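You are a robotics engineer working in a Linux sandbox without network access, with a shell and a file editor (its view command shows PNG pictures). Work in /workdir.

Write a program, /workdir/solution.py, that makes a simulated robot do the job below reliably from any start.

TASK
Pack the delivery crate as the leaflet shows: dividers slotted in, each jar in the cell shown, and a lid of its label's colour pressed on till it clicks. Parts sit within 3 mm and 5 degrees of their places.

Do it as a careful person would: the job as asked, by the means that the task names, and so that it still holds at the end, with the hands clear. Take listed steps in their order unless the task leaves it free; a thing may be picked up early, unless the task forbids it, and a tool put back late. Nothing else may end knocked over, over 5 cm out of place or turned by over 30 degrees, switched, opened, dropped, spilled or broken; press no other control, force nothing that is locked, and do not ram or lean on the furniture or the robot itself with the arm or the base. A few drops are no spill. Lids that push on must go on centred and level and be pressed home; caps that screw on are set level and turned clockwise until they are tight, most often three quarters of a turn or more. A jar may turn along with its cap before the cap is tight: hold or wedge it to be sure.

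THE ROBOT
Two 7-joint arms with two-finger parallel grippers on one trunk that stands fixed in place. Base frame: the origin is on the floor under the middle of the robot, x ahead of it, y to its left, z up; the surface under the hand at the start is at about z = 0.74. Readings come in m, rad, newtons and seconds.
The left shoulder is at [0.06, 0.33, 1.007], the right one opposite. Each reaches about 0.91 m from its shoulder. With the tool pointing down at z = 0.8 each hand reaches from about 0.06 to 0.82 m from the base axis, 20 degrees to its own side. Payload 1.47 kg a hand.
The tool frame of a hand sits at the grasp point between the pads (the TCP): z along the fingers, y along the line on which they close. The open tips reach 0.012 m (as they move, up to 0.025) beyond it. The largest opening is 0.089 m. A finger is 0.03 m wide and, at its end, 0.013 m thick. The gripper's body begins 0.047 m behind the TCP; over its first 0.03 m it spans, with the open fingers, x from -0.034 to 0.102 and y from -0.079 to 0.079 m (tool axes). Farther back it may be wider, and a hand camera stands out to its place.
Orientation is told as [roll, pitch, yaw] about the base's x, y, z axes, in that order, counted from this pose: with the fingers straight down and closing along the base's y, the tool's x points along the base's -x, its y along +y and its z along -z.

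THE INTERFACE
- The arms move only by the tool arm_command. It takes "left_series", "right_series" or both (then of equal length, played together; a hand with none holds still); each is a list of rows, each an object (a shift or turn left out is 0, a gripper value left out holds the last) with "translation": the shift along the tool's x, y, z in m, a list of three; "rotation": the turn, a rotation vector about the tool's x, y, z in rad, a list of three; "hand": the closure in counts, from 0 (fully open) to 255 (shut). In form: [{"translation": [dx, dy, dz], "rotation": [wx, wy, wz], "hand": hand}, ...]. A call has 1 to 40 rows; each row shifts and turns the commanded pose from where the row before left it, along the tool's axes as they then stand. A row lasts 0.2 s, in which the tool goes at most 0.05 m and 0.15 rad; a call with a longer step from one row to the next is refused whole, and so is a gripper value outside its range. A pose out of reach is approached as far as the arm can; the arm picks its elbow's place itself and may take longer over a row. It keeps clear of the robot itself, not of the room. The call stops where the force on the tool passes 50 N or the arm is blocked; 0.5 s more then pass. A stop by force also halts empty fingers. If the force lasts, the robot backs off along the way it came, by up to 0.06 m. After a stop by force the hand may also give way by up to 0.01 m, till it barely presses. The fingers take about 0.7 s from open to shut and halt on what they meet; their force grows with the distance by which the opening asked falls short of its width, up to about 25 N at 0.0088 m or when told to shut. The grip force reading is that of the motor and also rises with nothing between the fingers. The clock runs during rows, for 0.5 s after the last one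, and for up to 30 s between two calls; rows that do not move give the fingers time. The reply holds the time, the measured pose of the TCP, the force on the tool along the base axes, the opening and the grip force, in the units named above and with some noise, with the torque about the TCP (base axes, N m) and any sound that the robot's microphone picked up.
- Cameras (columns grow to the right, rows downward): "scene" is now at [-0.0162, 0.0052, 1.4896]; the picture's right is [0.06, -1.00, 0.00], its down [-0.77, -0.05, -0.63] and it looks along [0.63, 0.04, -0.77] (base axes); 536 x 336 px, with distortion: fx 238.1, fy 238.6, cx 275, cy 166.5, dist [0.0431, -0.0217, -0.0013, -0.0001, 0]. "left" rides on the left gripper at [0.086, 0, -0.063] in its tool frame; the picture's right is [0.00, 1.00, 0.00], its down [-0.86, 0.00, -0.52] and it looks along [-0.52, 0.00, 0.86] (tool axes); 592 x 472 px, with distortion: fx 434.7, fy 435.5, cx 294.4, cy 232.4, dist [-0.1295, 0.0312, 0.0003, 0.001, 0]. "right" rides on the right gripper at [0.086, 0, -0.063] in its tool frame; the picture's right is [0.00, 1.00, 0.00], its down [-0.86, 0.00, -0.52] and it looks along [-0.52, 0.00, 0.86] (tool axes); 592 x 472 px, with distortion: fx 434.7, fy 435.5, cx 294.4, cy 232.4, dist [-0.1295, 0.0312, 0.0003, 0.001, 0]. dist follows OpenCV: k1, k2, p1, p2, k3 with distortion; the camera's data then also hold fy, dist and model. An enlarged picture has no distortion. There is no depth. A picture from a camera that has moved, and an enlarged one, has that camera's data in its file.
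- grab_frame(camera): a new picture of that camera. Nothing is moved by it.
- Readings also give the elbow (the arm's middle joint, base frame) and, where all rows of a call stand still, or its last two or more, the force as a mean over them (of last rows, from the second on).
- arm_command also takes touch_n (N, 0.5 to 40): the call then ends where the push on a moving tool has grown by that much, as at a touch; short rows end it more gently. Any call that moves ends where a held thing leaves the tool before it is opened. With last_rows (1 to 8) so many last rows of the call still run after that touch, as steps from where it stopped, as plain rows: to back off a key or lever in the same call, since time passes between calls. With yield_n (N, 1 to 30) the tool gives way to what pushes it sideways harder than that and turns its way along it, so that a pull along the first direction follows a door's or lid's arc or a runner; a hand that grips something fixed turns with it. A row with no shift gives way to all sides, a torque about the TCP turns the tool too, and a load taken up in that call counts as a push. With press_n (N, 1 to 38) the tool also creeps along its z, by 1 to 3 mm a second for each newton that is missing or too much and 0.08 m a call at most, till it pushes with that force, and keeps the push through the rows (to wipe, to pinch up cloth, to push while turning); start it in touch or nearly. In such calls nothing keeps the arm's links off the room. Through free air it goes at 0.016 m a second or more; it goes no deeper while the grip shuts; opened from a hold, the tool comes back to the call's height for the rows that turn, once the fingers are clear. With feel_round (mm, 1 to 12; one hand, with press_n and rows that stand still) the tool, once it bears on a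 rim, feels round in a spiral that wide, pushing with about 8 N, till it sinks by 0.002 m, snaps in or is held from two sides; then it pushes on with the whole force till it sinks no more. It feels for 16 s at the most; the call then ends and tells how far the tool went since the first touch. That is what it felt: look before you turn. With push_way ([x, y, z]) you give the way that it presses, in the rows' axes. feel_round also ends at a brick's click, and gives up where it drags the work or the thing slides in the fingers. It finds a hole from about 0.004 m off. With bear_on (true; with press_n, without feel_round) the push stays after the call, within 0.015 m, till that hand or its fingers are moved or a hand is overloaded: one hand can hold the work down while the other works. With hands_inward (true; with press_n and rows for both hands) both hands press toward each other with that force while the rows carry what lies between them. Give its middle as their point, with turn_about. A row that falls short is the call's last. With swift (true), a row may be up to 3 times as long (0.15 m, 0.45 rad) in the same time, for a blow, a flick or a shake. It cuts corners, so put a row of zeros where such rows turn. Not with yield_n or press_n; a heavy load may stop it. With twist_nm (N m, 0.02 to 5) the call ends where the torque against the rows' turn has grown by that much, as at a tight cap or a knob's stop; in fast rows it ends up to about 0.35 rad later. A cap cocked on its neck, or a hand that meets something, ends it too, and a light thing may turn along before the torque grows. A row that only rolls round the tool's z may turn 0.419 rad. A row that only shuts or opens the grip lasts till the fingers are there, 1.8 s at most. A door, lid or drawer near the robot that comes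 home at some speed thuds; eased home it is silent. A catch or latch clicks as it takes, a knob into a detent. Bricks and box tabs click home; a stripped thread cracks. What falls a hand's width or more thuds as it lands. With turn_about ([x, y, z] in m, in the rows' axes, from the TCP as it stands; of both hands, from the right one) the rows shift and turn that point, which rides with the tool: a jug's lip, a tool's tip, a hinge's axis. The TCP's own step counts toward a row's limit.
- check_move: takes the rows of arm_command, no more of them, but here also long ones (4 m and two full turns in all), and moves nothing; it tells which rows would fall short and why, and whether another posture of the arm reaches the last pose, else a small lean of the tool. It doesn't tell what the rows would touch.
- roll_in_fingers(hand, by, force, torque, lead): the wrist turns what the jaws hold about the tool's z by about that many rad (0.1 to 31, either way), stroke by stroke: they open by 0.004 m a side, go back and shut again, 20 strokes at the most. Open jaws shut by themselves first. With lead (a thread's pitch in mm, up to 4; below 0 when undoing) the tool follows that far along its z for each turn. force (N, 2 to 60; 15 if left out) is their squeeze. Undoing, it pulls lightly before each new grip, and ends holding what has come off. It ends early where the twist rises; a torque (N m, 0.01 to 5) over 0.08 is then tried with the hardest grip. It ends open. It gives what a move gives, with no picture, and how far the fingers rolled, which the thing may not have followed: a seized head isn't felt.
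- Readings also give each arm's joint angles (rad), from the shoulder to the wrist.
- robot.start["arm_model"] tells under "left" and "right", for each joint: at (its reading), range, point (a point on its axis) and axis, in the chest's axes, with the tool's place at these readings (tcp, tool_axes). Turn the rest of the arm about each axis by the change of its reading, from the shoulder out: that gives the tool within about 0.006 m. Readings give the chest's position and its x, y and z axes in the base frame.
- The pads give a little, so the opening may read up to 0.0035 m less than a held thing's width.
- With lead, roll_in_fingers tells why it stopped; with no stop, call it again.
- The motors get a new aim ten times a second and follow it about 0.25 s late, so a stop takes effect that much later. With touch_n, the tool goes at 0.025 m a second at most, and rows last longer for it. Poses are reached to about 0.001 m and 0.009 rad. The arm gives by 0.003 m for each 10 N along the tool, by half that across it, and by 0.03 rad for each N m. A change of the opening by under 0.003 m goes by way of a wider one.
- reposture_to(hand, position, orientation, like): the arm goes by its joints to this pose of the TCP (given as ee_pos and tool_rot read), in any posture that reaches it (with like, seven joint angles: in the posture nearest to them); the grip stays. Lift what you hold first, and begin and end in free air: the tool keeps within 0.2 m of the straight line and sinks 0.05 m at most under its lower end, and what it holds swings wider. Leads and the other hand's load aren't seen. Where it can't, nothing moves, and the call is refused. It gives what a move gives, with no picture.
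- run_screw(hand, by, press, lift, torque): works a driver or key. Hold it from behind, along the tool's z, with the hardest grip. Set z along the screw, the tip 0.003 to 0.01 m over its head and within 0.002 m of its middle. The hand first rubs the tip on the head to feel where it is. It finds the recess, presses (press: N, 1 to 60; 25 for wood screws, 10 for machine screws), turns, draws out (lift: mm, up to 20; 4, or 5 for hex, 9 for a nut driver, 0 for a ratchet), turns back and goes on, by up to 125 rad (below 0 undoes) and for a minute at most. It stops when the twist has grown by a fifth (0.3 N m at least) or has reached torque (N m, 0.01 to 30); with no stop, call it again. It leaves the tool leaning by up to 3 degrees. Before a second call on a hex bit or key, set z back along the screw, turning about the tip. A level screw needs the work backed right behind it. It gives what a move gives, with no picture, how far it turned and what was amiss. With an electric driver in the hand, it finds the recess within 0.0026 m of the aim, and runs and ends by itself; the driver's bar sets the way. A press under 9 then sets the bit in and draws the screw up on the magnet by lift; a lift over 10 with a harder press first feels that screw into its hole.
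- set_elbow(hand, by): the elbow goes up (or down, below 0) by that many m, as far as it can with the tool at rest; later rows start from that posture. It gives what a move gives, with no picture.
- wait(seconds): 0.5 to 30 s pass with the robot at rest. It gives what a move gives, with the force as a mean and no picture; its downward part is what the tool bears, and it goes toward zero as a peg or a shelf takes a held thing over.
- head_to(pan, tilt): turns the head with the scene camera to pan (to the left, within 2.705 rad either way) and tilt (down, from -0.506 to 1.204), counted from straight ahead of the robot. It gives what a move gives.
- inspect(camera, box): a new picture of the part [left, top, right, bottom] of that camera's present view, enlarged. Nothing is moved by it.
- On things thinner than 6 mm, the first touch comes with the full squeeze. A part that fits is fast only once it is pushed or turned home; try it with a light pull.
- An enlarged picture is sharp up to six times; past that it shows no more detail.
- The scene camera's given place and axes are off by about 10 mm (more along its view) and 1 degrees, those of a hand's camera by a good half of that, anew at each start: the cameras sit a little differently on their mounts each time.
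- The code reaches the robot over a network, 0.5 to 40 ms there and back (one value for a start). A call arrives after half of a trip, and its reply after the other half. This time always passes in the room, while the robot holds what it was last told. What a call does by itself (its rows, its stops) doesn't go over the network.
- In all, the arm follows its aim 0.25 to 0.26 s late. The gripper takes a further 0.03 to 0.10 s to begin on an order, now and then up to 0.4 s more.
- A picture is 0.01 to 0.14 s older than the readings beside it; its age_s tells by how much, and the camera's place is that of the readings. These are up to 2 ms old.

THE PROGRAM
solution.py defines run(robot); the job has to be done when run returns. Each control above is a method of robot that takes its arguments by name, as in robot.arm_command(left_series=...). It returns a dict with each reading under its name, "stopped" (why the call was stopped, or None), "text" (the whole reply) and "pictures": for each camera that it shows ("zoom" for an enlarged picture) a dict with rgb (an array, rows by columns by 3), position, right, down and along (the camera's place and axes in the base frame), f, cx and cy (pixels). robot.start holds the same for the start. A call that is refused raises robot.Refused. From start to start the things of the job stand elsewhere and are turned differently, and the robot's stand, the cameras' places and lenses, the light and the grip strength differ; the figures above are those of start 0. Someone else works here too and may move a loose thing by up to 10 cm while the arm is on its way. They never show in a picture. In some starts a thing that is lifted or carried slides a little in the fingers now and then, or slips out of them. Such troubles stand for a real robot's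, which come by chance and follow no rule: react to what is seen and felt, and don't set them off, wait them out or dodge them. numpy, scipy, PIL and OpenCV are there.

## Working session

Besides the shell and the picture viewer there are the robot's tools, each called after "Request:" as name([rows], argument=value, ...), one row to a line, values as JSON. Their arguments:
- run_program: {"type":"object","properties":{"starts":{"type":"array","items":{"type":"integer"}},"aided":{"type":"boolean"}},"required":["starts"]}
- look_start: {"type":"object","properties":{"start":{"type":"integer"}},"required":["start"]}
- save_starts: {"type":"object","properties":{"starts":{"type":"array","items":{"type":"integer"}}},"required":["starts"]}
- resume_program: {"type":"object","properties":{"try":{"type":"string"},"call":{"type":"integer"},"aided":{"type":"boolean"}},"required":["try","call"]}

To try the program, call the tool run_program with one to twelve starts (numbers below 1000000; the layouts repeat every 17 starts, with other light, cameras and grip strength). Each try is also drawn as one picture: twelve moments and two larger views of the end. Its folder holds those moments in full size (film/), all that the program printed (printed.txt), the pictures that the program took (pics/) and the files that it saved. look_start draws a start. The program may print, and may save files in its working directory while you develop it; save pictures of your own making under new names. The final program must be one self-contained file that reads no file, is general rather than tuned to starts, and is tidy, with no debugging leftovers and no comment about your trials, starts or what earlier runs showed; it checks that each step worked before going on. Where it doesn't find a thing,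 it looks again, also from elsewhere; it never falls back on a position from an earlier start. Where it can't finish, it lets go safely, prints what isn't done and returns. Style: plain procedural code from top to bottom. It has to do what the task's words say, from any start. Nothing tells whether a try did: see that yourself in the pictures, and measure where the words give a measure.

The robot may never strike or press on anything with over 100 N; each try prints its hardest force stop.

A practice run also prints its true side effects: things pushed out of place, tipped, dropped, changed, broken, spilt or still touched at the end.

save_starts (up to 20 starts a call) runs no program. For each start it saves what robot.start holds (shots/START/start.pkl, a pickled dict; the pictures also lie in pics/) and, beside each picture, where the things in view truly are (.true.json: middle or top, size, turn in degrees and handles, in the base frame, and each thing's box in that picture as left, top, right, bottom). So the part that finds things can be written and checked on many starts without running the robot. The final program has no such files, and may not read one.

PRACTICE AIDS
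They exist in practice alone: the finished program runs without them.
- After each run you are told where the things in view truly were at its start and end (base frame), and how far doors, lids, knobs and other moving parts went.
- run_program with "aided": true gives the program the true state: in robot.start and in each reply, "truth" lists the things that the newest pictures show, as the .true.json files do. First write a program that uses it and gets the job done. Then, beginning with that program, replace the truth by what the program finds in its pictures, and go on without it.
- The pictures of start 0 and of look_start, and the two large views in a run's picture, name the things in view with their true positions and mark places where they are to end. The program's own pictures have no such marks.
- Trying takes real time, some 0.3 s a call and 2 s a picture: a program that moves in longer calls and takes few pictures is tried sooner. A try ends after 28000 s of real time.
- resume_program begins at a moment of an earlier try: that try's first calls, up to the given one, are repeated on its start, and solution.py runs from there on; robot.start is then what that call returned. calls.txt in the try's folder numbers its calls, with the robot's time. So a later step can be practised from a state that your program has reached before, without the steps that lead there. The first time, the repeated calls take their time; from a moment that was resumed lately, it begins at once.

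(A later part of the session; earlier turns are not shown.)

```bash
cd /workdir && cat src/40_find.py src/45_plan.py
```

```text
# ---------------------------------------------------------------- finding things

def find_crate(view):
    """The crate's pose up to half a turn, from its bright rim, and the share of its edges that fit."""
    cell, xs, ys = 0.002, np.arange(0.2, 0.95, 0.002), np.arange(-0.5, 0.5, 0.002)
    pixels = project(view, np.stack(np.meshgrid(xs, ys, [TABLE + CRATE_H]), -1)[:, :, 0])
    warm = sample(view["rgb"][..., 0] - view["rgb"][..., 2], pixels).clip(0)
    ridge = np.tanh(4 * (warm / (cv2.GaussianBlur(warm, (0, 0), 4) + 0.3 * warm.mean()) - 0.8)) * in_picture(view, pixels)
    ridge -= cv2.GaussianBlur(ridge, (0, 0), 5)
    u, v = np.meshgrid(*[np.arange(-85, 86) * cell] * 2)
    best = (-np.inf, None)
    for yaw in np.arange(-180, 0, 2) * DEG:
        depth = np.minimum(CRATE_L / 2 - np.abs(u * np.cos(yaw) + v * np.sin(yaw)),
                           CRATE_W / 2 - np.abs(v * np.cos(yaw) - u * np.sin(yaw)))
        score = cv2.filter2D(ridge, -1, ((depth > 0) & (depth < 0.007)).astype(np.float32), borderType=cv2.BORDER_CONSTANT)
        row, column = np.unravel_index(score.argmax(), score.shape)
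        if score.max() > best[0]:
            best = (score.max(), flat(xs[column], ys[row], TABLE, yaw))
    pose, _ = best_match(view, "wood", crate_shape, best[1], around(best[1], 0.006, 0.0015, np.arange(-2, 2.1, 1) * DEG))
    pose, shares = refit([view], "wood", crate_shape, pose, [0.01, 0.01, 0.01, 0.02, 0.02, 0.03])
    return flat(pose[0, 3], pose[1, 3], TABLE, yaw_of(pose)), shares[0]


def match_crate(view, crate, far):
    """The crate's pose as one uncalibrated view shows it, and the share of its edges that fit."""
    rough, _ = best_match(view, "wood", crate_shape, crate, around(crate, far, 0.003, np.arange(-3, 3.1, 1.5) * DEG), gap=2.5)
    sight, tries = unit(view["pose"][:3, 3] - rough[:3, 3]), []
    for nearer in (-0.012, -0.006, 0, 0.006, 0.012):
        pose = shifted(rough, nearer * sight)
        pose, _ = best_match(view, "wood", crate_shape, pose, around(pose, 0.006, 0.001, (-0.7 * DEG, 0, 0.7 * DEG)), gap=1.2)
        pose, shares = refit([view], "wood", crate_shape, pose, [0.005, 0.005, 0.005, 0.012, 0.012, 0.02], reaches=(4, 3, 2, 1.5))
        tries.append((pose, shares[0]))
    return max(tries, key=lambda one: one[1])


def calibrate(views, crate):
    """Fits the crate's pose and the cameras' mounting errors together; returns the pose and each view's share."""
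    cameras = sorted({view["camera"] for view in views})
    spread = [0.02, 0.02, 0.00005, 0.05]
    for camera in cameras:
        spread += [0.008] * 3 + [0.012] * 3 if camera == "scene" else [0.005] * 3 + [0.008] * 3

    def placed(view):
        at = 4 + 6 * cameras.index(view["camera"])
        return lambda x: (shifted(crate, x[:3]) @ flat(0, 0, 0, x[3]), eye_of(view, x[at:at + 6]))

    # Each view is first matched by itself; the common start is what agrees best with them all.
    marks = np.array([(x * CRATE_L / 2, y * CRATE_W / 2, CRATE_H) for x in (-1, 0, 1) for y in (-1, 1)])
    goals = []
    for view in views:
        pose, share = match_crate(view, crate, 0.036)
        if share > 0.75:
            goals.append((view, project(view, apply(pose, marks))))

    def misses(x):
        parts = [(project(view, apply(placed(view)(x)[0], marks), placed(view)(x)[1]) - goal).ravel() for view, goal in goals]
        return np.concatenate(parts + [0.5 * x / spread])

    start = optimize.least_squares(misses, np.zeros(len(spread)), x_scale=spread, loss="soft_l1").x
    x, shares = fit([(view, "wood", crate_shape, placed(view), ()) for view in views], spread, (3, 2, 1.5), start)
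    for k, camera in enumerate(cameras):
        known["mount"][camera] = x[4 + 6 * k:10 + 6 * k]
    return placed(views[0])(x)[0], shares


def dots_on_front(views, crate):
    """How red the two dots are on the crate's side at -y, in the view that shows them best."""
    spots = apply(crate, [(s * 0.086 + x, -CRATE_W / 2, 0.019) for s in (-1, 1) for x in (-0.004, 0, 0.004)])
    best = 0.0
    for view in views:
        pixels, eye = project(view, spots), eye_of(view)[:3, 3]
        seen = in_picture(view, pixels) & ~hidden(spots, eye, hands_in(view))
        if seen.any() and unit(eye - crate[:3, 3] + CRATE_W / 2 * crate[:3, 1]) @ crate[:3, 1] < -0.1:
            best = max(best, sample(channel(view, "red"), pixels[seen]).mean())
    return best


def rack_places(rack):
    """The dividers' lengths and poses in the rack, from the long one's pose."""
    return [(SHORT if k else LONG, rack @ frame((0, k * RACK_PITCH, 0))) for k in range(4)]


def rack_shape(eye):
    places, edges = rack_places(np.eye(4)), []
    for length, pose in places:
        part = DIVIDER_SHAPE[length](eye - pose[:3, 3])
        part[:, :3] += pose[:3, 3]
        others = [one for size, at in places if at is not pose for one in divider_boxes(size, at)]
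        edges.append(part[(part[:, 2] > 0.016) & ~hidden(part[:, :3], eye, others)])
    return np.vstack(edges)


def find_rack(view):
    """The long divider's pose in the full rack and the share of the dividers' edges that fit."""
    cell, xs, ys = 0.003, np.arange(0.3, 1.0, 0.003), np.arange(-0.5, 0.5, 0.003)
    pixels = project(view, np.stack(np.meshgrid(xs, ys, [TABLE + RACK_FLOOR + HIGH - 0.01]), -1)[:, :, 0])
    board = sample(channel(view, "board"), pixels) * in_picture(view, pixels)
    u, v = np.meshgrid(*[np.arange(-55, 56) * cell] * 2)
    best = (-np.inf, None)
    for yaw in np.arange(-135, -44, 3) * DEG:
        x, y = np.abs(u * np.cos(yaw) + v * np.sin(yaw)), v * np.cos(yaw) - u * np.sin(yaw)
        depth = np.maximum(np.minimum(LONG / 2 - x, np.minimum(y + 0.02, 0.012 - y)),
                           np.minimum(SHORT / 2 - x, np.minimum(y, 3 * RACK_PITCH + 0.012 - y)))
        score = cv2.filter2D(board, -1, (depth > 0) - 0.7 * ((depth <= 0) & (depth > -0.012)), borderType=cv2.BORDER_CONSTANT)
        row, column = np.unravel_index(score.argmax(), score.shape)
        if score.max() > best[0]:
            best = (score.max(), flat(xs[column], ys[row], TABLE + RACK_FLOOR, yaw))
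    pose, _ = best_match(view, "any", rack_shape, best[1], around(best[1], 0.012, 0.0015, np.arange(-3, 3.1, 1) * DEG), gap=1.0)
    pose, shares = refit([view], "any", rack_shape, pose, [0.005, 0.005, 0.001, 0.003, 0.003, 0.02], reaches=(2, 1.5, 1.5))
    return pose, shares[0]


def round_scores(view, kind, colours, places, blockers=()):
    """How well the outline of a standing jar or lid shows at each place, by colour."""
    eye = eye_of(view)
    middles = places + UP * ROUND[kind]["seen"]
    way = eye[:3, 3] - middles
    seen = in_picture(view, project(view, middles), 12) & ~hidden(middles, eye[:3, 3], hands_in(view) + list(blockers))
    if kind == "jar":
        seen &= np.hypot(way[:, 0], way[:, 1]) > 0.25 * way[:, 2] + JAR_R
    edges = ROUND[kind]["shape"](np.array([0.15, 0, 0.2]))[::3]
    pairs = np.stack([edges[:, :3] + side * 0.0035 * edges[:, 6:9] for side in (1, -1)])
    facing = unit(way[seen] * (1, 1, 0))[:, None, None]
    pixels = project(view, places[seen, None, None] + pairs[..., :1] * facing + pairs[..., 1:2] * np.cross(UP, facing) + pairs[..., 2:] * UP)
    scores = np.zeros((len(colours), len(places)))
    for row, colour in zip(scores, colours):
        inside, outside = np.moveaxis(sample(channel(view, colour), pixels), 1, 0)
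        clear = np.tanh(np.minimum(inside - outside, 3 * inside - 0.06) / (0.04 + 0.5 * inside.clip(0)))
        row[seen] = np.sort(clear, 1)[:, :int(0.7 * len(edges))].mean(1)
    return scores


def find_round(views, kind, colours, low, high, blockers=()):
    """The standing jars or lids that the views show between two corners, as (score, colour, pose), clearest first."""
    grid = np.stack(np.meshgrid(*[np.arange(a, b, 0.003) for a, b in zip(low, high)], [TABLE + TRAY_FLOOR / 2]), -1)[:, :, 0]
    maps = np.max([round_scores(view, kind, colours, grid.reshape(-1, 3), blockers) for view in views], 0).reshape(-1, *grid.shape[:2])
    found = []
    for colour, row, column in np.argwhere((maps == ndimage.maximum_filter(maps, (1, 9, 9))) & (maps > 0.3)):
        found.append((maps[colour, row, column], colours[colour], frame(grid[row, column])))
    kept = []
    for entry in sorted(found, key=lambda entry: -entry[0]):
        if all(apart(entry[2], other[2]) > 0.045 for other in kept):
            kept.append(entry)
    return kept


def find_plan(view):
    """The colours of the leaflet's eight discs, back row first and from the left, with their pixels; or None."""
    discs = []
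    for colour in COLOURS:
        mask = cv2.morphologyEx((channel(view, colour) > 0.22).astype(np.uint8), cv2.MORPH_OPEN, np.ones((3, 3)))
        _, _, stats, middles = cv2.connectedComponentsWithStats(mask)
        discs += [(area, colour, middle) for (_, _, wide, high, area), middle in zip(stats[1:], middles[1:])
                  if area > 30 and 0.6 < area / (wide * high) < 0.92 and 0.6 < wide / high < 1.7]
    discs = sorted(discs, key=lambda disc: -disc[0])[:24]
    middles, areas = np.array([disc[2] for disc in discs]), np.array([disc[0] for disc in discs])
    lattice = np.array([(column, row) for row in range(2) for column in range(4)], float)
    for a, b, c in itertools.permutations(range(len(discs)), 3):
        along, down = (middles[b] - middles[a]) / 3, middles[c] - middles[a]
        pitch = np.linalg.norm(along)
        if along[0] < 0.8 * pitch or down[1] < 0.5 * pitch or np.linalg.norm(down) > 1.3 * pitch:
            continue
        gaps = np.linalg.norm((middles[a] + lattice @ [along, down])[:, None] - middles, axis=2)
        chosen = gaps.argmin(1)
        if gaps.min(1).max() < 0.2 * pitch and areas[chosen].min() > max(0.6 * areas[chosen].max(), 0.25 * pitch ** 2):
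            return [discs[k][1] for k in chosen], middles[chosen]
    return None


# ---------------------------------------------------------------- choosing poses for the hands

def rim_points(length, width, z, y=0.0):
    corners = [(-length / 2, y - width / 2, z), (length / 2, y - width / 2, z), (length / 2, y + width / 2, z),
               (-length / 2, y + width / 2, z)]
    return np.vstack([line(a, b, UP, 0.005, 0)[:, :3] for a, b in zip(corners, corners[1:] + corners)])


def ring_points(radius, heights):
    return np.vstack([arc(radius, z, 0, 2 * np.pi, 0, 0, 33)[:, :3] for z in heights] + [heights[0] * UP])


# For each kind of thing: points on it that the hands must keep clear of and, if it is handled, its shape in
# pictures, its width in the fingers, their opening round it and the height of their tips above its foot.
KINDS = {
    "long": {"points": rim_points(LONG, THICK, HIGH), "shape": DIVIDER_SHAPE[LONG], "width": THICK, "open": 0.022, "tips": 0.016},
    "short": {"points": rim_points(SHORT, THICK, HIGH), "shape": DIVIDER_SHAPE[SHORT], "width": THICK, "open": 0.022, "tips": 0.018},
    "jar": {"points": ring_points(JAR_R, (JAR_H, 0.06, 0.04)), "shape": band_shape, "width": 2 * JAR_R, "open": 0.064, "tips": 0.048},
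    "lid": {"points": ring_points(LID_R, (LID_H,)), "shape": lid_shape, "width": 2 * LID_R, "open": 0.066, "tips": 0.002},
    "crate": {"points": np.vstack([rim_points(CRATE_L - inset, CRATE_W - inset, CRATE_H) for inset in (0, 2 * (WALL + LINER))])},
}


def obstacles(near, skip):
    points = np.vstack([apply(thing["pose"], KINDS[thing["kind"]]["points"]) for thing in known["things"] if thing is not skip])
    return points[np.linalg.norm(points[:, :2] - near[:2, 3], axis=1) < 0.25]


def clearance(tool, width, points):
    """How far a hand stays from the nearest of the points; below zero if one lies in it."""
    least = 1.0
    for pose, half in hand_boxes(tool, width):
        beyond = np.abs(apply(inverse(pose), points)) - half
        least = np.min(np.linalg.norm(beyond.clip(0), axis=1) + beyond.max(1).clip(None, 0), initial=least)
    return least


def tool_at(place, yaw, lean=0.0):
    """A tool pose. Its camera lies opposite to the yaw's heading; a lean tips the fingers towards the camera."""
    return frame(place, rot(UP * yaw) @ DOWN @ rot((0, lean, 0)))


def tip_and_yaw(hand, tool):
    """A tool's turn, split into the tipping of its axis and the yaw that the wrist has wound up."""
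    axis = np.cross(-UP, tool[:3, 2])
    tip = unit(axis) * np.arctan2(np.linalg.norm(axis), -tool[2, 2])
    middle = SIDE[hand] * 160 * DEG
    return tip, middle + wrap(yaw_of(rot(-tip) @ tool[:3, :3] @ DOWN) - middle)


def stretch(hand, tool):
    """How far the arm's wrist is from its shoulder with the tool at a pose."""
    way = apply(tool, (0, 0, -0.247)) - (0.06, SIDE[hand] * 0.33, 1.007)
    along = way @ tool[:3, 2]
    return np.hypot(along, np.sqrt(way @ way - along ** 2) - 0.076)


def in_reach(hand, tool):
    """Whether the arm reaches a pose and the pose above it, well within the wrist's range."""
    return (abs(SIDE[hand] * tip_and_yaw(hand, tool)[1] - 160 * DEG) < 135 * DEG
            and all(stretch(hand, shifted(tool, UP * rise)) < 0.638 for rise in (0, 0.11)))


def grasps(thing):
    """Tool poses that would grip a standing thing."""
    kind, pose = KINDS[thing["kind"]], thing["pose"]
    turns = np.arange(0, 360, 7.5 if thing["kind"] in ROUND else 180) * DEG
    for lean, turn in itertools.product(np.arange(0, 56, 5) * DEG, turns):
        tool = tool_at((0, 0, 0), turn, lean)
        aside = 0.033 if thing["kind"] == "short" else -min(0.008, 0.025 * np.sin(lean))
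        tips = aside * heading(turn) + (kind["tips"] + 0.015 * np.sin(lean)) * UP
        yield lean, pose @ shifted(tool, tips - finger_reach(kind["width"]) * tool[:3, 2])


def best_tool(options, thing, width):
    """Of (cost, hand, tool) options, the one in reach that is cheap and well clear of all else, with its clearance."""
    points, best = obstacles(options[0][2], thing), (-np.inf, None, None, -1.0)
    for cost, hand, tool in sorted(options, key=lambda option: option[0]):
        if 0.008 - cost > best[0] and in_reach(hand, tool):
            room = clearance(tool, width, points)
            best = max(best, (min(room, 0.008) - cost, hand, tool, room), key=lambda option: option[0])
    return best[1:]
```

```bash
cd /workdir && cat src/50_motion.py src/60_track.py src/70_steps.py
```

```text
# ---------------------------------------------------------------- moving

def tool_of(hand):
    return tool_in(known["reading"], hand)


def rows_along(hand, poses, step=0.04):
    """The rows that lead from pose to pose in straight lines."""
    rows = []
    for a, b in zip(poses, poses[1:]):
        (tip_a, yaw_a), (tip_b, yaw_b) = tip_and_yaw(hand, a), tip_and_yaw(hand, b)
        turn = np.hypot(np.linalg.norm(tip_b - tip_a), yaw_b - yaw_a)
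        count = int(max(np.linalg.norm(b[:3, 3] - a[:3, 3]) / step, turn / 0.135)) + 1
        last = a
        for share in np.arange(1, count + 1) / count:
            now = frame(a[:3, 3] + share * (b[:3, 3] - a[:3, 3]),
                        rot(tip_a + share * (tip_b - tip_a)) @ rot(UP * (yaw_a + share * (yaw_b - yaw_a))) @ DOWN)
            change = inverse(last) @ now
            rows.append({"translation": change[:3, 3].tolist(), "rotation": rotvec(change[:3, :3]).tolist()})
            last = now
    return rows


def rows_by(hand, shift, step):
    """The rows of a straight shift, given in the base's axes."""
    count = int(np.linalg.norm(shift) / step) + 1
    return [{"translation": (np.asarray(shift) @ tool_of(hand)[:3, :3] / count).tolist()} for _ in range(count)]


def rest(count):
    return [{} for _ in range(count)]


def take_reading(reading):
    """Notes a reply and returns why its call stopped, or None. Raises Trouble if the held thing is gone."""
    known["reading"] = reading
    if known["held"]:
        hand, thing = known["held"]["hand"], known["held"]["thing"]
        if reading[hand + "_width"] < 0.5 * KINDS[thing["kind"]]["width"] or "left the tool" in (reading["stopped"] or ""):
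            thing["pose"], known["held"] = held_pose(), None
            raise Trouble("it slipped out of the fingers")
    return reading["stopped"]


def held_pose():
    return tool_of(known["held"]["hand"]) @ known["held"]["hold"]


def play(robot, hand, rows, **options):
    for first in range(0, len(rows), 40):
        stopped = take_reading(robot.arm_command(**{hand + "_series": rows[first:first + 40]}, **options))
        if stopped:
            return stopped
    return None


def move(robot, hand, *poses, step=0.04):
    """Goes through free air to the last of the poses."""
    stopped = play(robot, hand, rows_along(hand, (tool_of(hand),) + poses, step) + rest(2))
    for _ in range(2):
        miss = inverse(tool_of(hand)) @ poses[-1]
        if stopped or (np.linalg.norm(miss[:3, 3]) < 0.005 and np.linalg.norm(rotvec(miss[:3, :3])) < 0.03):
            break
        stopped = play(robot, hand, rows_along(hand, (tool_of(hand), poses[-1]), step / 2) + rest(3))
    else:
        stopped = "it fell short"
    if stopped:
        raise Trouble(f"the {hand} arm did not arrive: {stopped}")


def settle(robot, hand, goal, near=0.0005, tries=4):
    """Brings the tool, which is in free air and close by, as near to a pose as the arm's smallest steps allow."""
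    offset, aim = known["offset"][hand], goal
    for _ in range(tries):
        take_reading(robot.reposture_to(hand=hand, position=(aim[:3, 3] - offset[:3]).tolist(),
                                        orientation=Rotation.from_matrix(rot(-offset[3:]) @ aim[:3, :3] @ DOWN).as_euler("xyz").tolist(),
                                        like=known["reading"][hand + "_joint angles"]))
        miss = tool_of(hand) @ inverse(goal)
        turn = rotvec(miss[:3, :3])
        if apart(tool_of(hand), goal) < near and abs(turn[2]) < 6 * near:
            return
        aim = frame(goal[:3, 3], rot(-0.5 * turn) @ aim[:3, :3])


def lower(robot, hand, z, force, step):
    """Lowers the tool to a height, and tells whether it touched something on the way."""
    drop = tool_of(hand)[2, 3] - z
    return drop > 0 and bool(play(robot, hand, rows_by(hand, -UP * drop, step) + rest(1), touch_n=force))


def lift(robot, hand, by):
    """Raises the tool, gently at first."""
    start = min(by, 0.03)
    if play(robot, hand, rows_by(hand, UP * start, 0.006) + rows_by(hand, UP * (by - start), 0.025) + rest(1)):
        raise Trouble(f"the {hand} hand caught on something")


def set_opening(robot, hand, width):
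    counts = np.interp(width, [0, 0.012, 0.026, 0.047, 0.068, 0.089], [255, 220, 180, 120, 60, 0])
    play(robot, hand, [{"hand": int(counts)}] + rest(2))
    return known["reading"][hand + "_width"]


def look(robot, camera, window=None):
    if window is None:
        picture = robot.grab_frame(camera=camera)["pictures"][camera]
    else:
        picture = robot.inspect(camera=camera, box=[int(side) for side in window])["pictures"]["zoom"]
    return make_view(picture, camera, known["reading"])


def zoom(robot, low, high):
    """The scene camera's enlarged picture of a box in the room."""
    pixels = project(known["scene"], np.array(list(itertools.product(*zip(low, high)))))
    return look(robot, "scene", np.r_[np.maximum(pixels.min(0), 0), np.minimum(pixels.max(0), known["scene"]["rgb"].shape[1::-1])])


def park_pose(hand):
    return tool_at((0.30, SIDE[hand] * 0.52, 1.05), SIDE[hand] * 90 * DEG)


def viewpoint(hand, target, yaw, lean, distance):
    """A tool pose whose camera has the target in the part of its picture that the fingers leave free."""
    tool = tool_at((0, 0, 0), SIDE[hand] * yaw * DEG, lean * DEG)
    return shifted(tool, target - apply(tool, CAMERA_AT + distance * np.array([-np.sin(24 * DEG), 0, np.cos(24 * DEG)])))


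# ---------------------------------------------------------------- keeping track of things

def things_of(*kinds):
    return [thing for thing in known["things"] if thing["kind"] in kinds]


def solids(near, *skip):
    """The boxes of the known things round a pose, which may hide what is there."""
    boxes = []
    for thing in things_of("crate", "long", "short", "jar", "lid"):
        kind = thing["kind"]
        pose = held_pose() if known["held"] and known["held"]["thing"] is thing else thing["pose"]
        if not any(thing is other for other in skip) and apart(pose, near) < 0.2:
            boxes += (crate_boxes(pose) if kind == "crate" else round_boxes(kind, pose) if kind in ROUND
                      else divider_boxes(LONG if kind == "long" else SHORT, pose))
    return boxes


def channel_of(thing):
    return thing.get("colour", "any")


def refit_crate(views):
    """Follows a small shift of the crate, and tells whether the views show it where it was."""
    crate = known["crate"]
    pose, shares = refit(views, "wood", crate_shape, crate["pose"], [0.003, 0.003, 1e-5, 1e-5, 1e-5, 0.02],
                         solids(crate["pose"], crate), (8, 4, 2, 1.5))
    log('  crate', diff(pose, crate["pose"]), np.array(shares))
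    if max(shares) > 0.6:
        move_crate(pose)
    return max(shares) > 0.6


def move_crate(pose):
    change = pose @ inverse(known["crate"]["pose"])
    for thing in known["things"]:
        if thing is known["crate"] or thing.get("packed"):
            thing["pose"] = change @ thing["pose"]


def refit_held(views):
    """Measures how the held thing sits in the fingers; the hand must not have moved since the views."""
    held = known["held"]
    thing, pose = held["thing"], held_pose()
    shape, name, blockers = KINDS[thing["kind"]]["shape"], channel_of(thing), solids(pose, thing)
    new, shares = refit(views, name, shape, pose, [0.003, 0.0003, 0.003, 0.002, 0.03, 0.003], blockers, (8, 4, 2, 1.5))
    log('  held', six(inverse(pose) @ new), np.array(shares))
    held["hold"] = inverse(tool_of(held["hand"])) @ new


def refit_standing(views, thing):
    spread = [0.004, 0.004, 0.002, 1e-4, 1e-4, 1e-4] if thing["kind"] in ROUND else [0.002, 0.002, 0.0002, 0.003, 0.001, 0.01]
    pose = thing["pose"]
    blockers = solids(pose, thing)
    if thing["kind"] in ROUND:
        pose, _ = match_round(views[0], thing["kind"], thing["colour"], pose, 0.012, blockers)
    pose, shares = refit(views, channel_of(thing), KINDS[thing["kind"]]["shape"], pose, spread, blockers)
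    log('  standing', thing["kind"], diff(pose, thing["pose"]), np.array(shares))
    thing["pose"] = pose
    return max(shares)


# ---------------------------------------------------------------- the steps

def park(robot, hand):
    if apart(tool_of(hand), park_pose(hand)) > 0.02:
        travel(robot, hand, park_pose(hand))


def travel(robot, hand, goal):
    """Goes to a pose over the tops of all things, and only straight out and back near the leaflet."""
    if apart(goal, park_pose(hand)) > 0.02:
        park(robot, OTHER[hand])
    start = tool_of(hand)
    way = [shifted(pose, (0.62 - pose[0, 3], 0, max(0, 0.93 - pose[2, 3]))) for pose in (start, goal)
           if pose[0, 3] > 0.7 and apart(start, goal) > 0.05]
    move(robot, hand, *way, goal)


def choose_grasp(thing):
    hands = {"jar": ("left",), "lid": ("right",)}.get(thing["kind"], SIDE)
    options = [(0.01 * lean + 0.002 * stretch(hand, tool) + 0.0004 * abs(SIDE[hand] * tip_and_yaw(hand, tool)[1] - 2.3), hand, tool)
               for lean, tool in grasps(thing) for hand in hands]
    hand, tool, room = best_tool(options, thing, KINDS[thing["kind"]]["open"])
    log('grasp', thing["kind"], thing.get("colour"), hand, six(tool)[:3], 'lean %.0f yaw %.0f room %.1f' % (
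        np.linalg.norm(tip_and_yaw(hand, tool)[0]) / DEG, tip_and_yaw(hand, tool)[1] / DEG, room * 1e3))
    if room < 0:
        raise Trouble("there is no room for the fingers")
    return hand, tool


def pick(robot, thing):
    kind = KINDS[thing["kind"]]
    hand, tool = choose_grasp(thing)
    grip = inverse(thing["pose"]) @ tool
    travel(robot, hand, shifted(tool, UP * RISE))
    set_opening(robot, hand, 0.089)
    known['tag'] = 'hover'
    refit_standing([look(robot, hand)], thing)
    tool = thing["pose"] @ grip
    set_opening(robot, hand, kind["open"])
    move(robot, hand, shifted(tool, UP * 0.04))
    settle(robot, hand, shifted(tool, UP * 0.04), 0.001, 1)
    touched = lower(robot, hand, tool[2, 3] + 0.006, 2, 0.004) or lower(robot, hand, tool[2, 3], 2, 0.0015)
    log('  down', diff(tool_of(hand), tool), st(hand))
    if touched and tool_of(hand)[2, 3] > tool[2, 3] + 0.003:
        raise Trouble("the fingers met something")
    known['tag'] = 'around'; look(robot, hand)
    width = set_opening(robot, hand, 0)
    log('  shut', diff(tool_of(hand), tool), st(hand))
    if not -0.005 < width - kind["width"] < 0.003:
        raise Trouble("the fingers did not close on it")
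    hold = inverse(tool_of(hand)) @ thing["pose"]
    up = unit(hold[:3, 2] * (1, 0, 1))
    thing["packed"] = False
    known["held"] = {"hand": hand, "thing": thing, "from": tool_of(hand),
                     "hold": frame(hold[:3, 3] * (1, 0, 1), np.c_[np.cross((0, 1, 0), up), (0, 1, 0), up])}
    lift(robot, hand, RISE)
    return hand


def choose_placing(pose, width):
    """The tool pose that sets the held thing at a pose, turned as suits the hand."""
    hand, thing, hold = (known["held"][key] for key in ("hand", "thing", "hold"))
    tools = [pose @ flat(0, 0, 0, turn) @ inverse(hold) for turn in np.arange(0, 360, 5 if thing["kind"] in ROUND else 180) * DEG]
    yaw = tip_and_yaw(hand, tool_of(hand))[1]
    return best_tool([(0.0004 * abs(tip_and_yaw(hand, tool)[1] - yaw), hand, tool) for tool in tools], thing, width)[1:]


def let_go(robot, width):
    hand, thing = known["held"]["hand"], known["held"]["thing"]
    thing["pose"], known["held"] = held_pose(), None
    set_opening(robot, hand, width)


def crate_views(robot, hand):
    middle = known["crate"]["pose"][:3, 3]
    return [look(robot, hand), zoom(robot, middle - (0.1, 0.165, 0), middle + (0.1, 0.165, 0.1))]


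def slot_in(robot, hand, place):
    thing = known["held"]["thing"]
    tool, _ = choose_placing(known["crate"]["pose"] @ flat(0, 0, 0.07), 0.016)
    travel(robot, hand, shifted(tool, UP * 0.04))
    move(robot, hand, tool)
    known['tag'] = 'faceon'
    views = crate_views(robot, hand)
    refit_held(views)
    refit_crate(views)
    tool, room = choose_placing(known["crate"]["pose"] @ place, 0.016)
    turn = inverse(known["crate"]["pose"]) @ tool @ known["held"]["hold"]
    entry = (CRATE_H - CRATE_FLOOR if thing["kind"] == "long" else HIGH) + 0.0025
    move(robot, hand, shifted(tool, UP * 0.06), shifted(tool, UP * (entry + 0.002)))
    known['tag'] = 'over'
    views = crate_views(robot, hand)
    refit_held(views[:1] if thing["kind"] == "short" else views)
    refit_crate(views)
    along = 0.0
    for aside in (0, 0, 0.0006, -0.0006, 0, 0.0012, -0.0012, 0.0006, -0.0006, 0):
        tool = known["crate"]["pose"] @ turn @ frame((along, aside, 0)) @ inverse(known["held"]["hold"])
        seat = tool[2, 3]
        settle(robot, hand, shifted(tool, UP * entry))
        log('  try', along, aside, diff(tool_of(hand), tool))
        stuck = (thing["kind"] == "short" and (lower(robot, hand, seat + 0.038, 0.8, 0.001) or lower(robot, hand, seat + 0.033, 0.8, 0.002))
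                 or lower(robot, hand, seat + 0.024, 0.8, 0.001) or lower(robot, hand, seat + 0.016, 2, 0.001)
                 or lower(robot, hand, seat + 0.004, 4, 0.003) or lower(robot, hand, seat - 0.004, 6, 0.001))
        log('   ->', diff(tool_of(hand), tool), st(hand)[:12], st(hand)[-70:])
        if tool_of(hand)[2, 3] < seat + 0.002:
            break
        play(robot, hand, rest(3))
        log('   rest', diff(tool_of(hand), tool), st(hand), tool[:3, 0])
        play(robot, hand, rows_by(hand, UP * (seat + entry - tool_of(hand)[2, 3]), 0.004))
    else:
        raise Trouble("it did not go into its slots")
    let_go(robot, 0.016)
    thing["packed"], thing["pose"] = True, known["crate"]["pose"] @ place
    lift(robot, hand, 0.1)
    set_opening(robot, hand, 0.089)
    known['tag'] = 'after'
    views = crate_views(robot, hand)
    refit_crate(views)
    refit_standing(views, thing)


def stand_in(robot, hand, place):
    thing = known["held"]["thing"]
    tool, room = choose_placing(known["crate"]["pose"] @ place, 0.060)
    log('  place room', room)
    turn = inverse(known["crate"]["pose"]) @ tool @ known["held"]["hold"]
    travel(robot, hand, shifted(tool, UP * 0.105))
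    move(robot, hand, shifted(tool, UP * 0.05))
    known['tag'] = 'over'
    views = crate_views(robot, hand)
    refit_held(views[:1])
    refit_crate(views)
    tool = known["crate"]["pose"] @ turn @ inverse(known["held"]["hold"])
    settle(robot, hand, shifted(tool, UP * 0.048), 0.001, 1)
    lower(robot, hand, tool[2, 3] + 0.005, 2, 0.004)
    settle(robot, hand, shifted(tool, UP * 0.005))
    lower(robot, hand, tool[2, 3] - 0.005, 2, 0.001)
    log('  down', diff(tool_of(hand), tool), st(hand)[-70:])
    known['tag'] = 'down'
    refit_held([look(robot, hand)])
    let_go(robot, 0.060)
    thing["packed"], thing["pose"] = True, known["crate"]["pose"] @ place
    lift(robot, hand, 0.1)
    known['tag'] = 'after'
    views = crate_views(robot, hand)
    refit_crate(views)
    refit_standing(views[:1], thing)


def press_on(robot, hand, jar):
    thing = known["held"]["thing"]
    tool, room = choose_placing(jar["pose"] @ flat(0, 0, JAR_H - 0.01), 0.064)
    log('  place room', room)
    turn = inverse(jar["pose"]) @ tool @ known["held"]["hold"]
    travel(robot, hand, shifted(tool, UP * 0.05))
    known['tag'] = 'over'
    views = crate_views(robot, hand)
    refit_held(views[:1])
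    refit_crate(views)
    refit_standing(views[:1], jar)
    jar["pose"][2, 3] = TABLE + CRATE_FLOOR
    tool = jar["pose"] @ turn @ inverse(known["held"]["hold"])
    move(robot, hand, shifted(tool, UP * 0.015))
    settle(robot, hand, shifted(tool, UP * 0.014))
    known['tag'] = 'near'; look(robot, hand)
    for force in (2, 8, 10, 10, 8):
        lower(robot, hand, tool[2, 3] - 0.012, force, 0.001)
        said = [text for text in known["reading"]["text"].split("\n") if "click" in text or "sound" in text or "hear" in text]
        log('  press', force, diff(tool_of(hand), tool), st(hand)[-70:], said)
        if said:
            break
    known['tag'] = 'down'
    refit_held([look(robot, hand)])
    play(robot, hand, rows_by(hand, UP * 0.002, 0.001))
    let_go(robot, 0.064)
    thing["packed"] = True
    lift(robot, hand, 0.07)
    known['tag'] = 'after'
    refit_standing([look(robot, hand)], thing)
    log('  lid in crate', six(inverse(known["crate"]["pose"]) @ thing["pose"]))
```

```bash
cd /workdir && cat dev.py main.py lo.py build.sh lg.sh t10.py mont.py
```

```text
import pickle, time, base64
SHOTS = []
LOG = open('log.txt', 'w')
NC = [0]
def log(*a):
    print('%6.1f #%d' % (known['reading']['clock'], NC[0]), *a, file=LOG, flush=True)
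np.set_printoptions(precision=2, suppress=True, linewidth=200)
_mv = make_view
def make_view(picture, camera, reading):
    v = _mv(picture, camera, reading)
    v['n'] = len(SHOTS)
    SHOTS.append((picture, camera, {k: x for k, x in reading.items() if k not in ('pictures', 'text')}, known.get('tag'), snap()))
    return v
def snap():
    return pickle.dumps({k: x for k, x in known.items() if k not in ('reading', 'scene', 'robot')})
def checkpoint(name):
    open('state_%s_%d.pkl' % (name, NC[0]), 'wb').write(snap())
def dump():
    pickle.dump(SHOTS, open('shots.pkl', 'wb'))
def six(p):
    return np.r_[p[:3, 3] * 1e3, rotvec(p[:3, :3]) / DEG]
def diff(a, b):
    return np.r_[(a[:3, 3] - b[:3, 3]) * 1e3, rotvec(a[:3, :3] @ b[:3, :3].T) / DEG]
TEXT = open('text.txt', 'w')
class Spy:
    def __init__(s, r): s.r = r; s.start = r.start; s.Refused = r.Refused
    def __getattr__(s, n):
        def f(**k):
            NC[0] += 1
            o = getattr(s.r, n)(**k)
            print('#%d' % NC[0], n, {a: (len(b) if 'series' in a else b) for a, b in k.items()}, '\n', o['text'] if n not in ('grab_frame', 'inspect') else '', file=TEXT, flush=True)
            return o
        return f
def st(h):
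    r = known['reading']
    return 'stop=%s F=%s T=%s w=%.1f g=%.0f %s' % (r['stopped'], r.get(h + '_mean force', r[h + '_contact_force']), r[h + '_torque'], r[h + '_width'] * 1e3, r[h + '_grip_force'], {k: x for k, x in r.items() if 'sound' in k or 'felt' in k or 'heard' in k} or '')
def begin(robot):
    known.update(reading=robot.start, held=None, mount={c:np.zeros(6) for c in ('left','right','scene')}, offset={c:np.zeros(6) for c in SIDE})
    for c in ('left','right','scene'): known['scene']=make_view(robot.start['pictures'][c],c,robot.start)
def survey(robot):
    for h in SIDE: park(robot,h)
    known['tag']='zc'; zc=zoom(robot,(0.35,-0.26,0.74),(0.80,0.26,0.78))
    known['tag']='zf'; zf=zoom(robot,(0.82,-0.28,0.74),(0.98,0.28,0.98))
    known['tag']='zl'; zl=zoom(robot,(0.38,0.0,0.74),(0.95,0.65,0.80))
    known['tag']='zr'; zr=zoom(robot,(0.38,-0.65,0.74),(0.95,0.0,0.76))
    known['plan']=find_plan(zf)[0]
    crate,q=find_crate(zc); views=[zc]
    for h in SIDE:
        known['tag']='side'
        for x,y in((0.52,0.36),(0.70,0.30)):
            move(robot,h,viewpoint(h,np.array([x,SIDE[h]*y,0.78]),90,0,0.36)); look(robot,h)
        known['tag']='cal'
        for yaw,lean,d,ax,ay in((90,0,0.33,0,0.03),(180,0,0.28,0.045,-0.03),(180,0,0.28,-0.045,0.03),(270,0,0.33,0,0),(200,30,0.27,0,0)):
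            move(robot,h,viewpoint(h,crate[:3,3]+(ax,SIDE[h]*ay,CRATE_H),yaw,lean,d)); play(robot,h,rest(2))
            views.append(look(robot,h))
        park(robot,h)
    crate,q=calibrate(views,crate); log('cal',six(crate),np.array(q),known['plan'])
    if dots_on_front(views,crate@flat(0,0,0,np.pi))>dots_on_front(views,crate): crate=crate@flat(0,0,0,np.pi)
    rack,q=find_rack(zc); log('rack',six(rack),q)
    known['crate']={'kind':'crate','pose':crate}
    known['things']=[known['crate']]+[{'kind':'long' if l==LONG else 'short','pose':p} for l,p in rack_places(rack)]
    for t in robot.start['truth']:
        if 'label' in t['name']: known['things'].append({'kind':'jar','colour':t['name'].split()[0],'pose':flat(*t['centre'][:2],0.742)})
    for c in COLOURS:
        F=[f for f in find_round(zr,'lid',c) if f[1][0,3]<0.86]
        known['things']+=[{'kind':'lid','colour':c,'pose':p} for s,p in F[:2]]
def attempt(robot,f):
    for n in range(3):
        try: return f()
        except Trouble as e:
            log('TROUBLE',e,known['reading']['stopped'],known['reading']['left_ee_pos'],known['reading']['right_ee_pos'])
            if known['held']: raise
            for h in SIDE:
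                if apart(tool_of(h),park_pose(h))>0.02:
                    set_opening(robot,h,0.07); lift(robot,h,0.08); known['tag']='trouble'; look(robot,h); park(robot,h)
            zoom(robot,(0.35,-0.5,0.74),(0.9,0.5,0.78)); raise
def run(robot):
    robot=Spy(robot)
    try:
        begin(robot); survey(robot); checkpoint('survey')
        for k,d in enumerate(things_of('long','short')):
            attempt(robot,lambda:slot_in(robot,pick(robot,d),flat(0,0,CRATE_FLOOR) if k==0 else flat((k-2)*PITCH,0,CRATE_FLOOR,np.pi/2)))
        checkpoint('div')
        for row in (0,1):
            jars=[]
            for col in range(4):
                c=known['plan'][4*row+col]
                jar=min([t for t in things_of('jar') if t['colour']==c and not t.get('packed')],key=lambda t:apart(t['pose'],flat(0.06,0.33,0)))
                attempt(robot,lambda:stand_in(robot,pick(robot,jar),flat((col-1.5)*PITCH,(0.5-row)*PITCH,CRATE_FLOOR))); jars.append(jar)
            checkpoint('jars%d'%row)
            for jar in jars:
                lid=min([t for t in things_of('lid') if t['colour']==jar['colour'] and not t.get('packed')],key=lambda t:apart(t['pose'],flat(0.06,-0.33,0)))
                attempt(robot,lambda:press_on(robot,pick(robot,lid),jar))
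            checkpoint('lids%d'%row)
            break
        for h in SIDE: park(robot,h)
    except Trouble as e: print(e)
    finally: dump()
import glob,pickle,time,json,sys,os
for f in sorted(glob.glob('/workdir/src/*.py')): exec(compile(open(f).read(),f,'exec'))
from mont import mont
np.set_printoptions(precision=2,suppress=True,linewidth=200)
def reset(): known['mount']={c:np.zeros(6) for c in('left','right','scene')}; known['offset']={c:np.zeros(6) for c in SIDE}
reset()
def load(run):
    V=[]
    for k,s in enumerate(pickle.load(open(f'/workdir/runs/{run}/shots.pkl','rb'))):
        if len(s)>4: known.update(pickle.loads(s[4]))
        v=make_view(*s[:3]); v['tag']=s[3]; v['raw']=s[0]['rgb']; v['n']=k; v['reading']=s[2]; v['snap']=s[4] if len(s)>4 else None; V.append(v)
    return V
def truth(start): return json.load(open(f'/workdir/shots/{start%17}/pics/000_scene.true.json'))['things']
def bgr(v): return v['raw'][...,::-1].copy()
def draw(im,v,shape,pose,col=(255,0,255),bl=()):
    for p in edge_points(v,shape,pose,eye_of(v),bl)[1]:
        x,y=np.round(p).astype(int); im[y,x]=col
    return im

def restore(v):
    known.update(pickle.loads(v['snap'])); known['reading']=v['reading']
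def log(*a): print(*a)
def six(p): return np.r_[p[:3, 3] * 1e3, rotvec(p[:3, :3]) / DEG]
def diff(a, b): return np.r_[(a[:3, 3] - b[:3, 3]) * 1e3, rotvec(a[:3, :3] @ b[:3, :3].T) / DEG]
#!/bin/sh
cd /workdir && cat src/*.py dev.py ${1:-main.py} > solution.py && python3 -m py_compile solution.py
#!/bin/sh
sed -E 's/stop=stopped in row [0-9]+ \([a-z]+ hand\): //; s/the force on the tool changed by as much as was asked.*tool got/TOUCH/; s/ +/ /g; s/np.float64//g' runs/$1/log.txt
from lo import *
ims=[]
for run in sys.argv[1:]:
    st=int(run.split('start')[1]); T=truth(st); reset(); V=load(run); tag=lambda t:[v for v in V if v['tag']==t]
    if run[:3]=='006':
        crate,q=find_crate(tag('zc')[0]); calibrate(tag('cal')+tag('zc'),crate)
    print(run,''.join(c[0] for c in find_plan(tag('zf')[0])[0]))
    for kind,tg,cam,lo_,hi in(('jar','zl','left',(0.35,-0.05),(1.0,0.7)),('lid','zr','right',(0.35,-0.7),(1.0,0.05))):
        for views in (tag(tg)+[v for v in tag('side') if v['camera']==cam],):
            t=time.time(); F=find_round(views,kind,COLOURS,lo_,hi)
            tr=lambda c:[x['centre'][:2] for x in T if x['name'].startswith(c) and ('lid' in x['name'])==(kind=='lid')]
            print('  ',kind,len(views),' '.join('%s%.2f/%d'%(c[0],s,min([np.linalg.norm(p[:2,3]-x) for x in tr(c)]+[.99])*1e3) if kind=='jar' else '%s%.2f'%(c[0],s) for s,c,p in F[:11]),'t%.1f'%(time.time()-t))
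import cv2,sys,numpy as np
def mont(files,cols,out,scale=1.0,labels=None):
    ims=[cv2.imread(f) if isinstance(f,str) else f for f in files]
    ims=[cv2.resize(i,None,fx=scale,fy=scale,interpolation=cv2.INTER_CUBIC if scale>1 else cv2.INTER_AREA) for i in ims]
    h=max(i.shape[0] for i in ims); w=max(i.shape[1] for i in ims)
    rows=(len(ims)+cols-1)//cols
    M=np.zeros((rows*h,cols*w,3),np.uint8)
    for k,i in enumerate(ims):
        i=i.copy()
        if labels: cv2.putText(i,str(labels[k]),(4,16),0,0.55,(0,255,255),2)
        M[k//cols*h:k//cols*h+i.shape[0],k%cols*w:k%cols*w+i.shape[1]]=i
    cv2.imwrite(out,M)
if __name__=='__main__':
    mont(sys.argv[4:],int(sys.argv[2]),sys.argv[1],float(sys.argv[3]),[f.split('/')[-1][:-4] for f in sys.argv[4:]])
```

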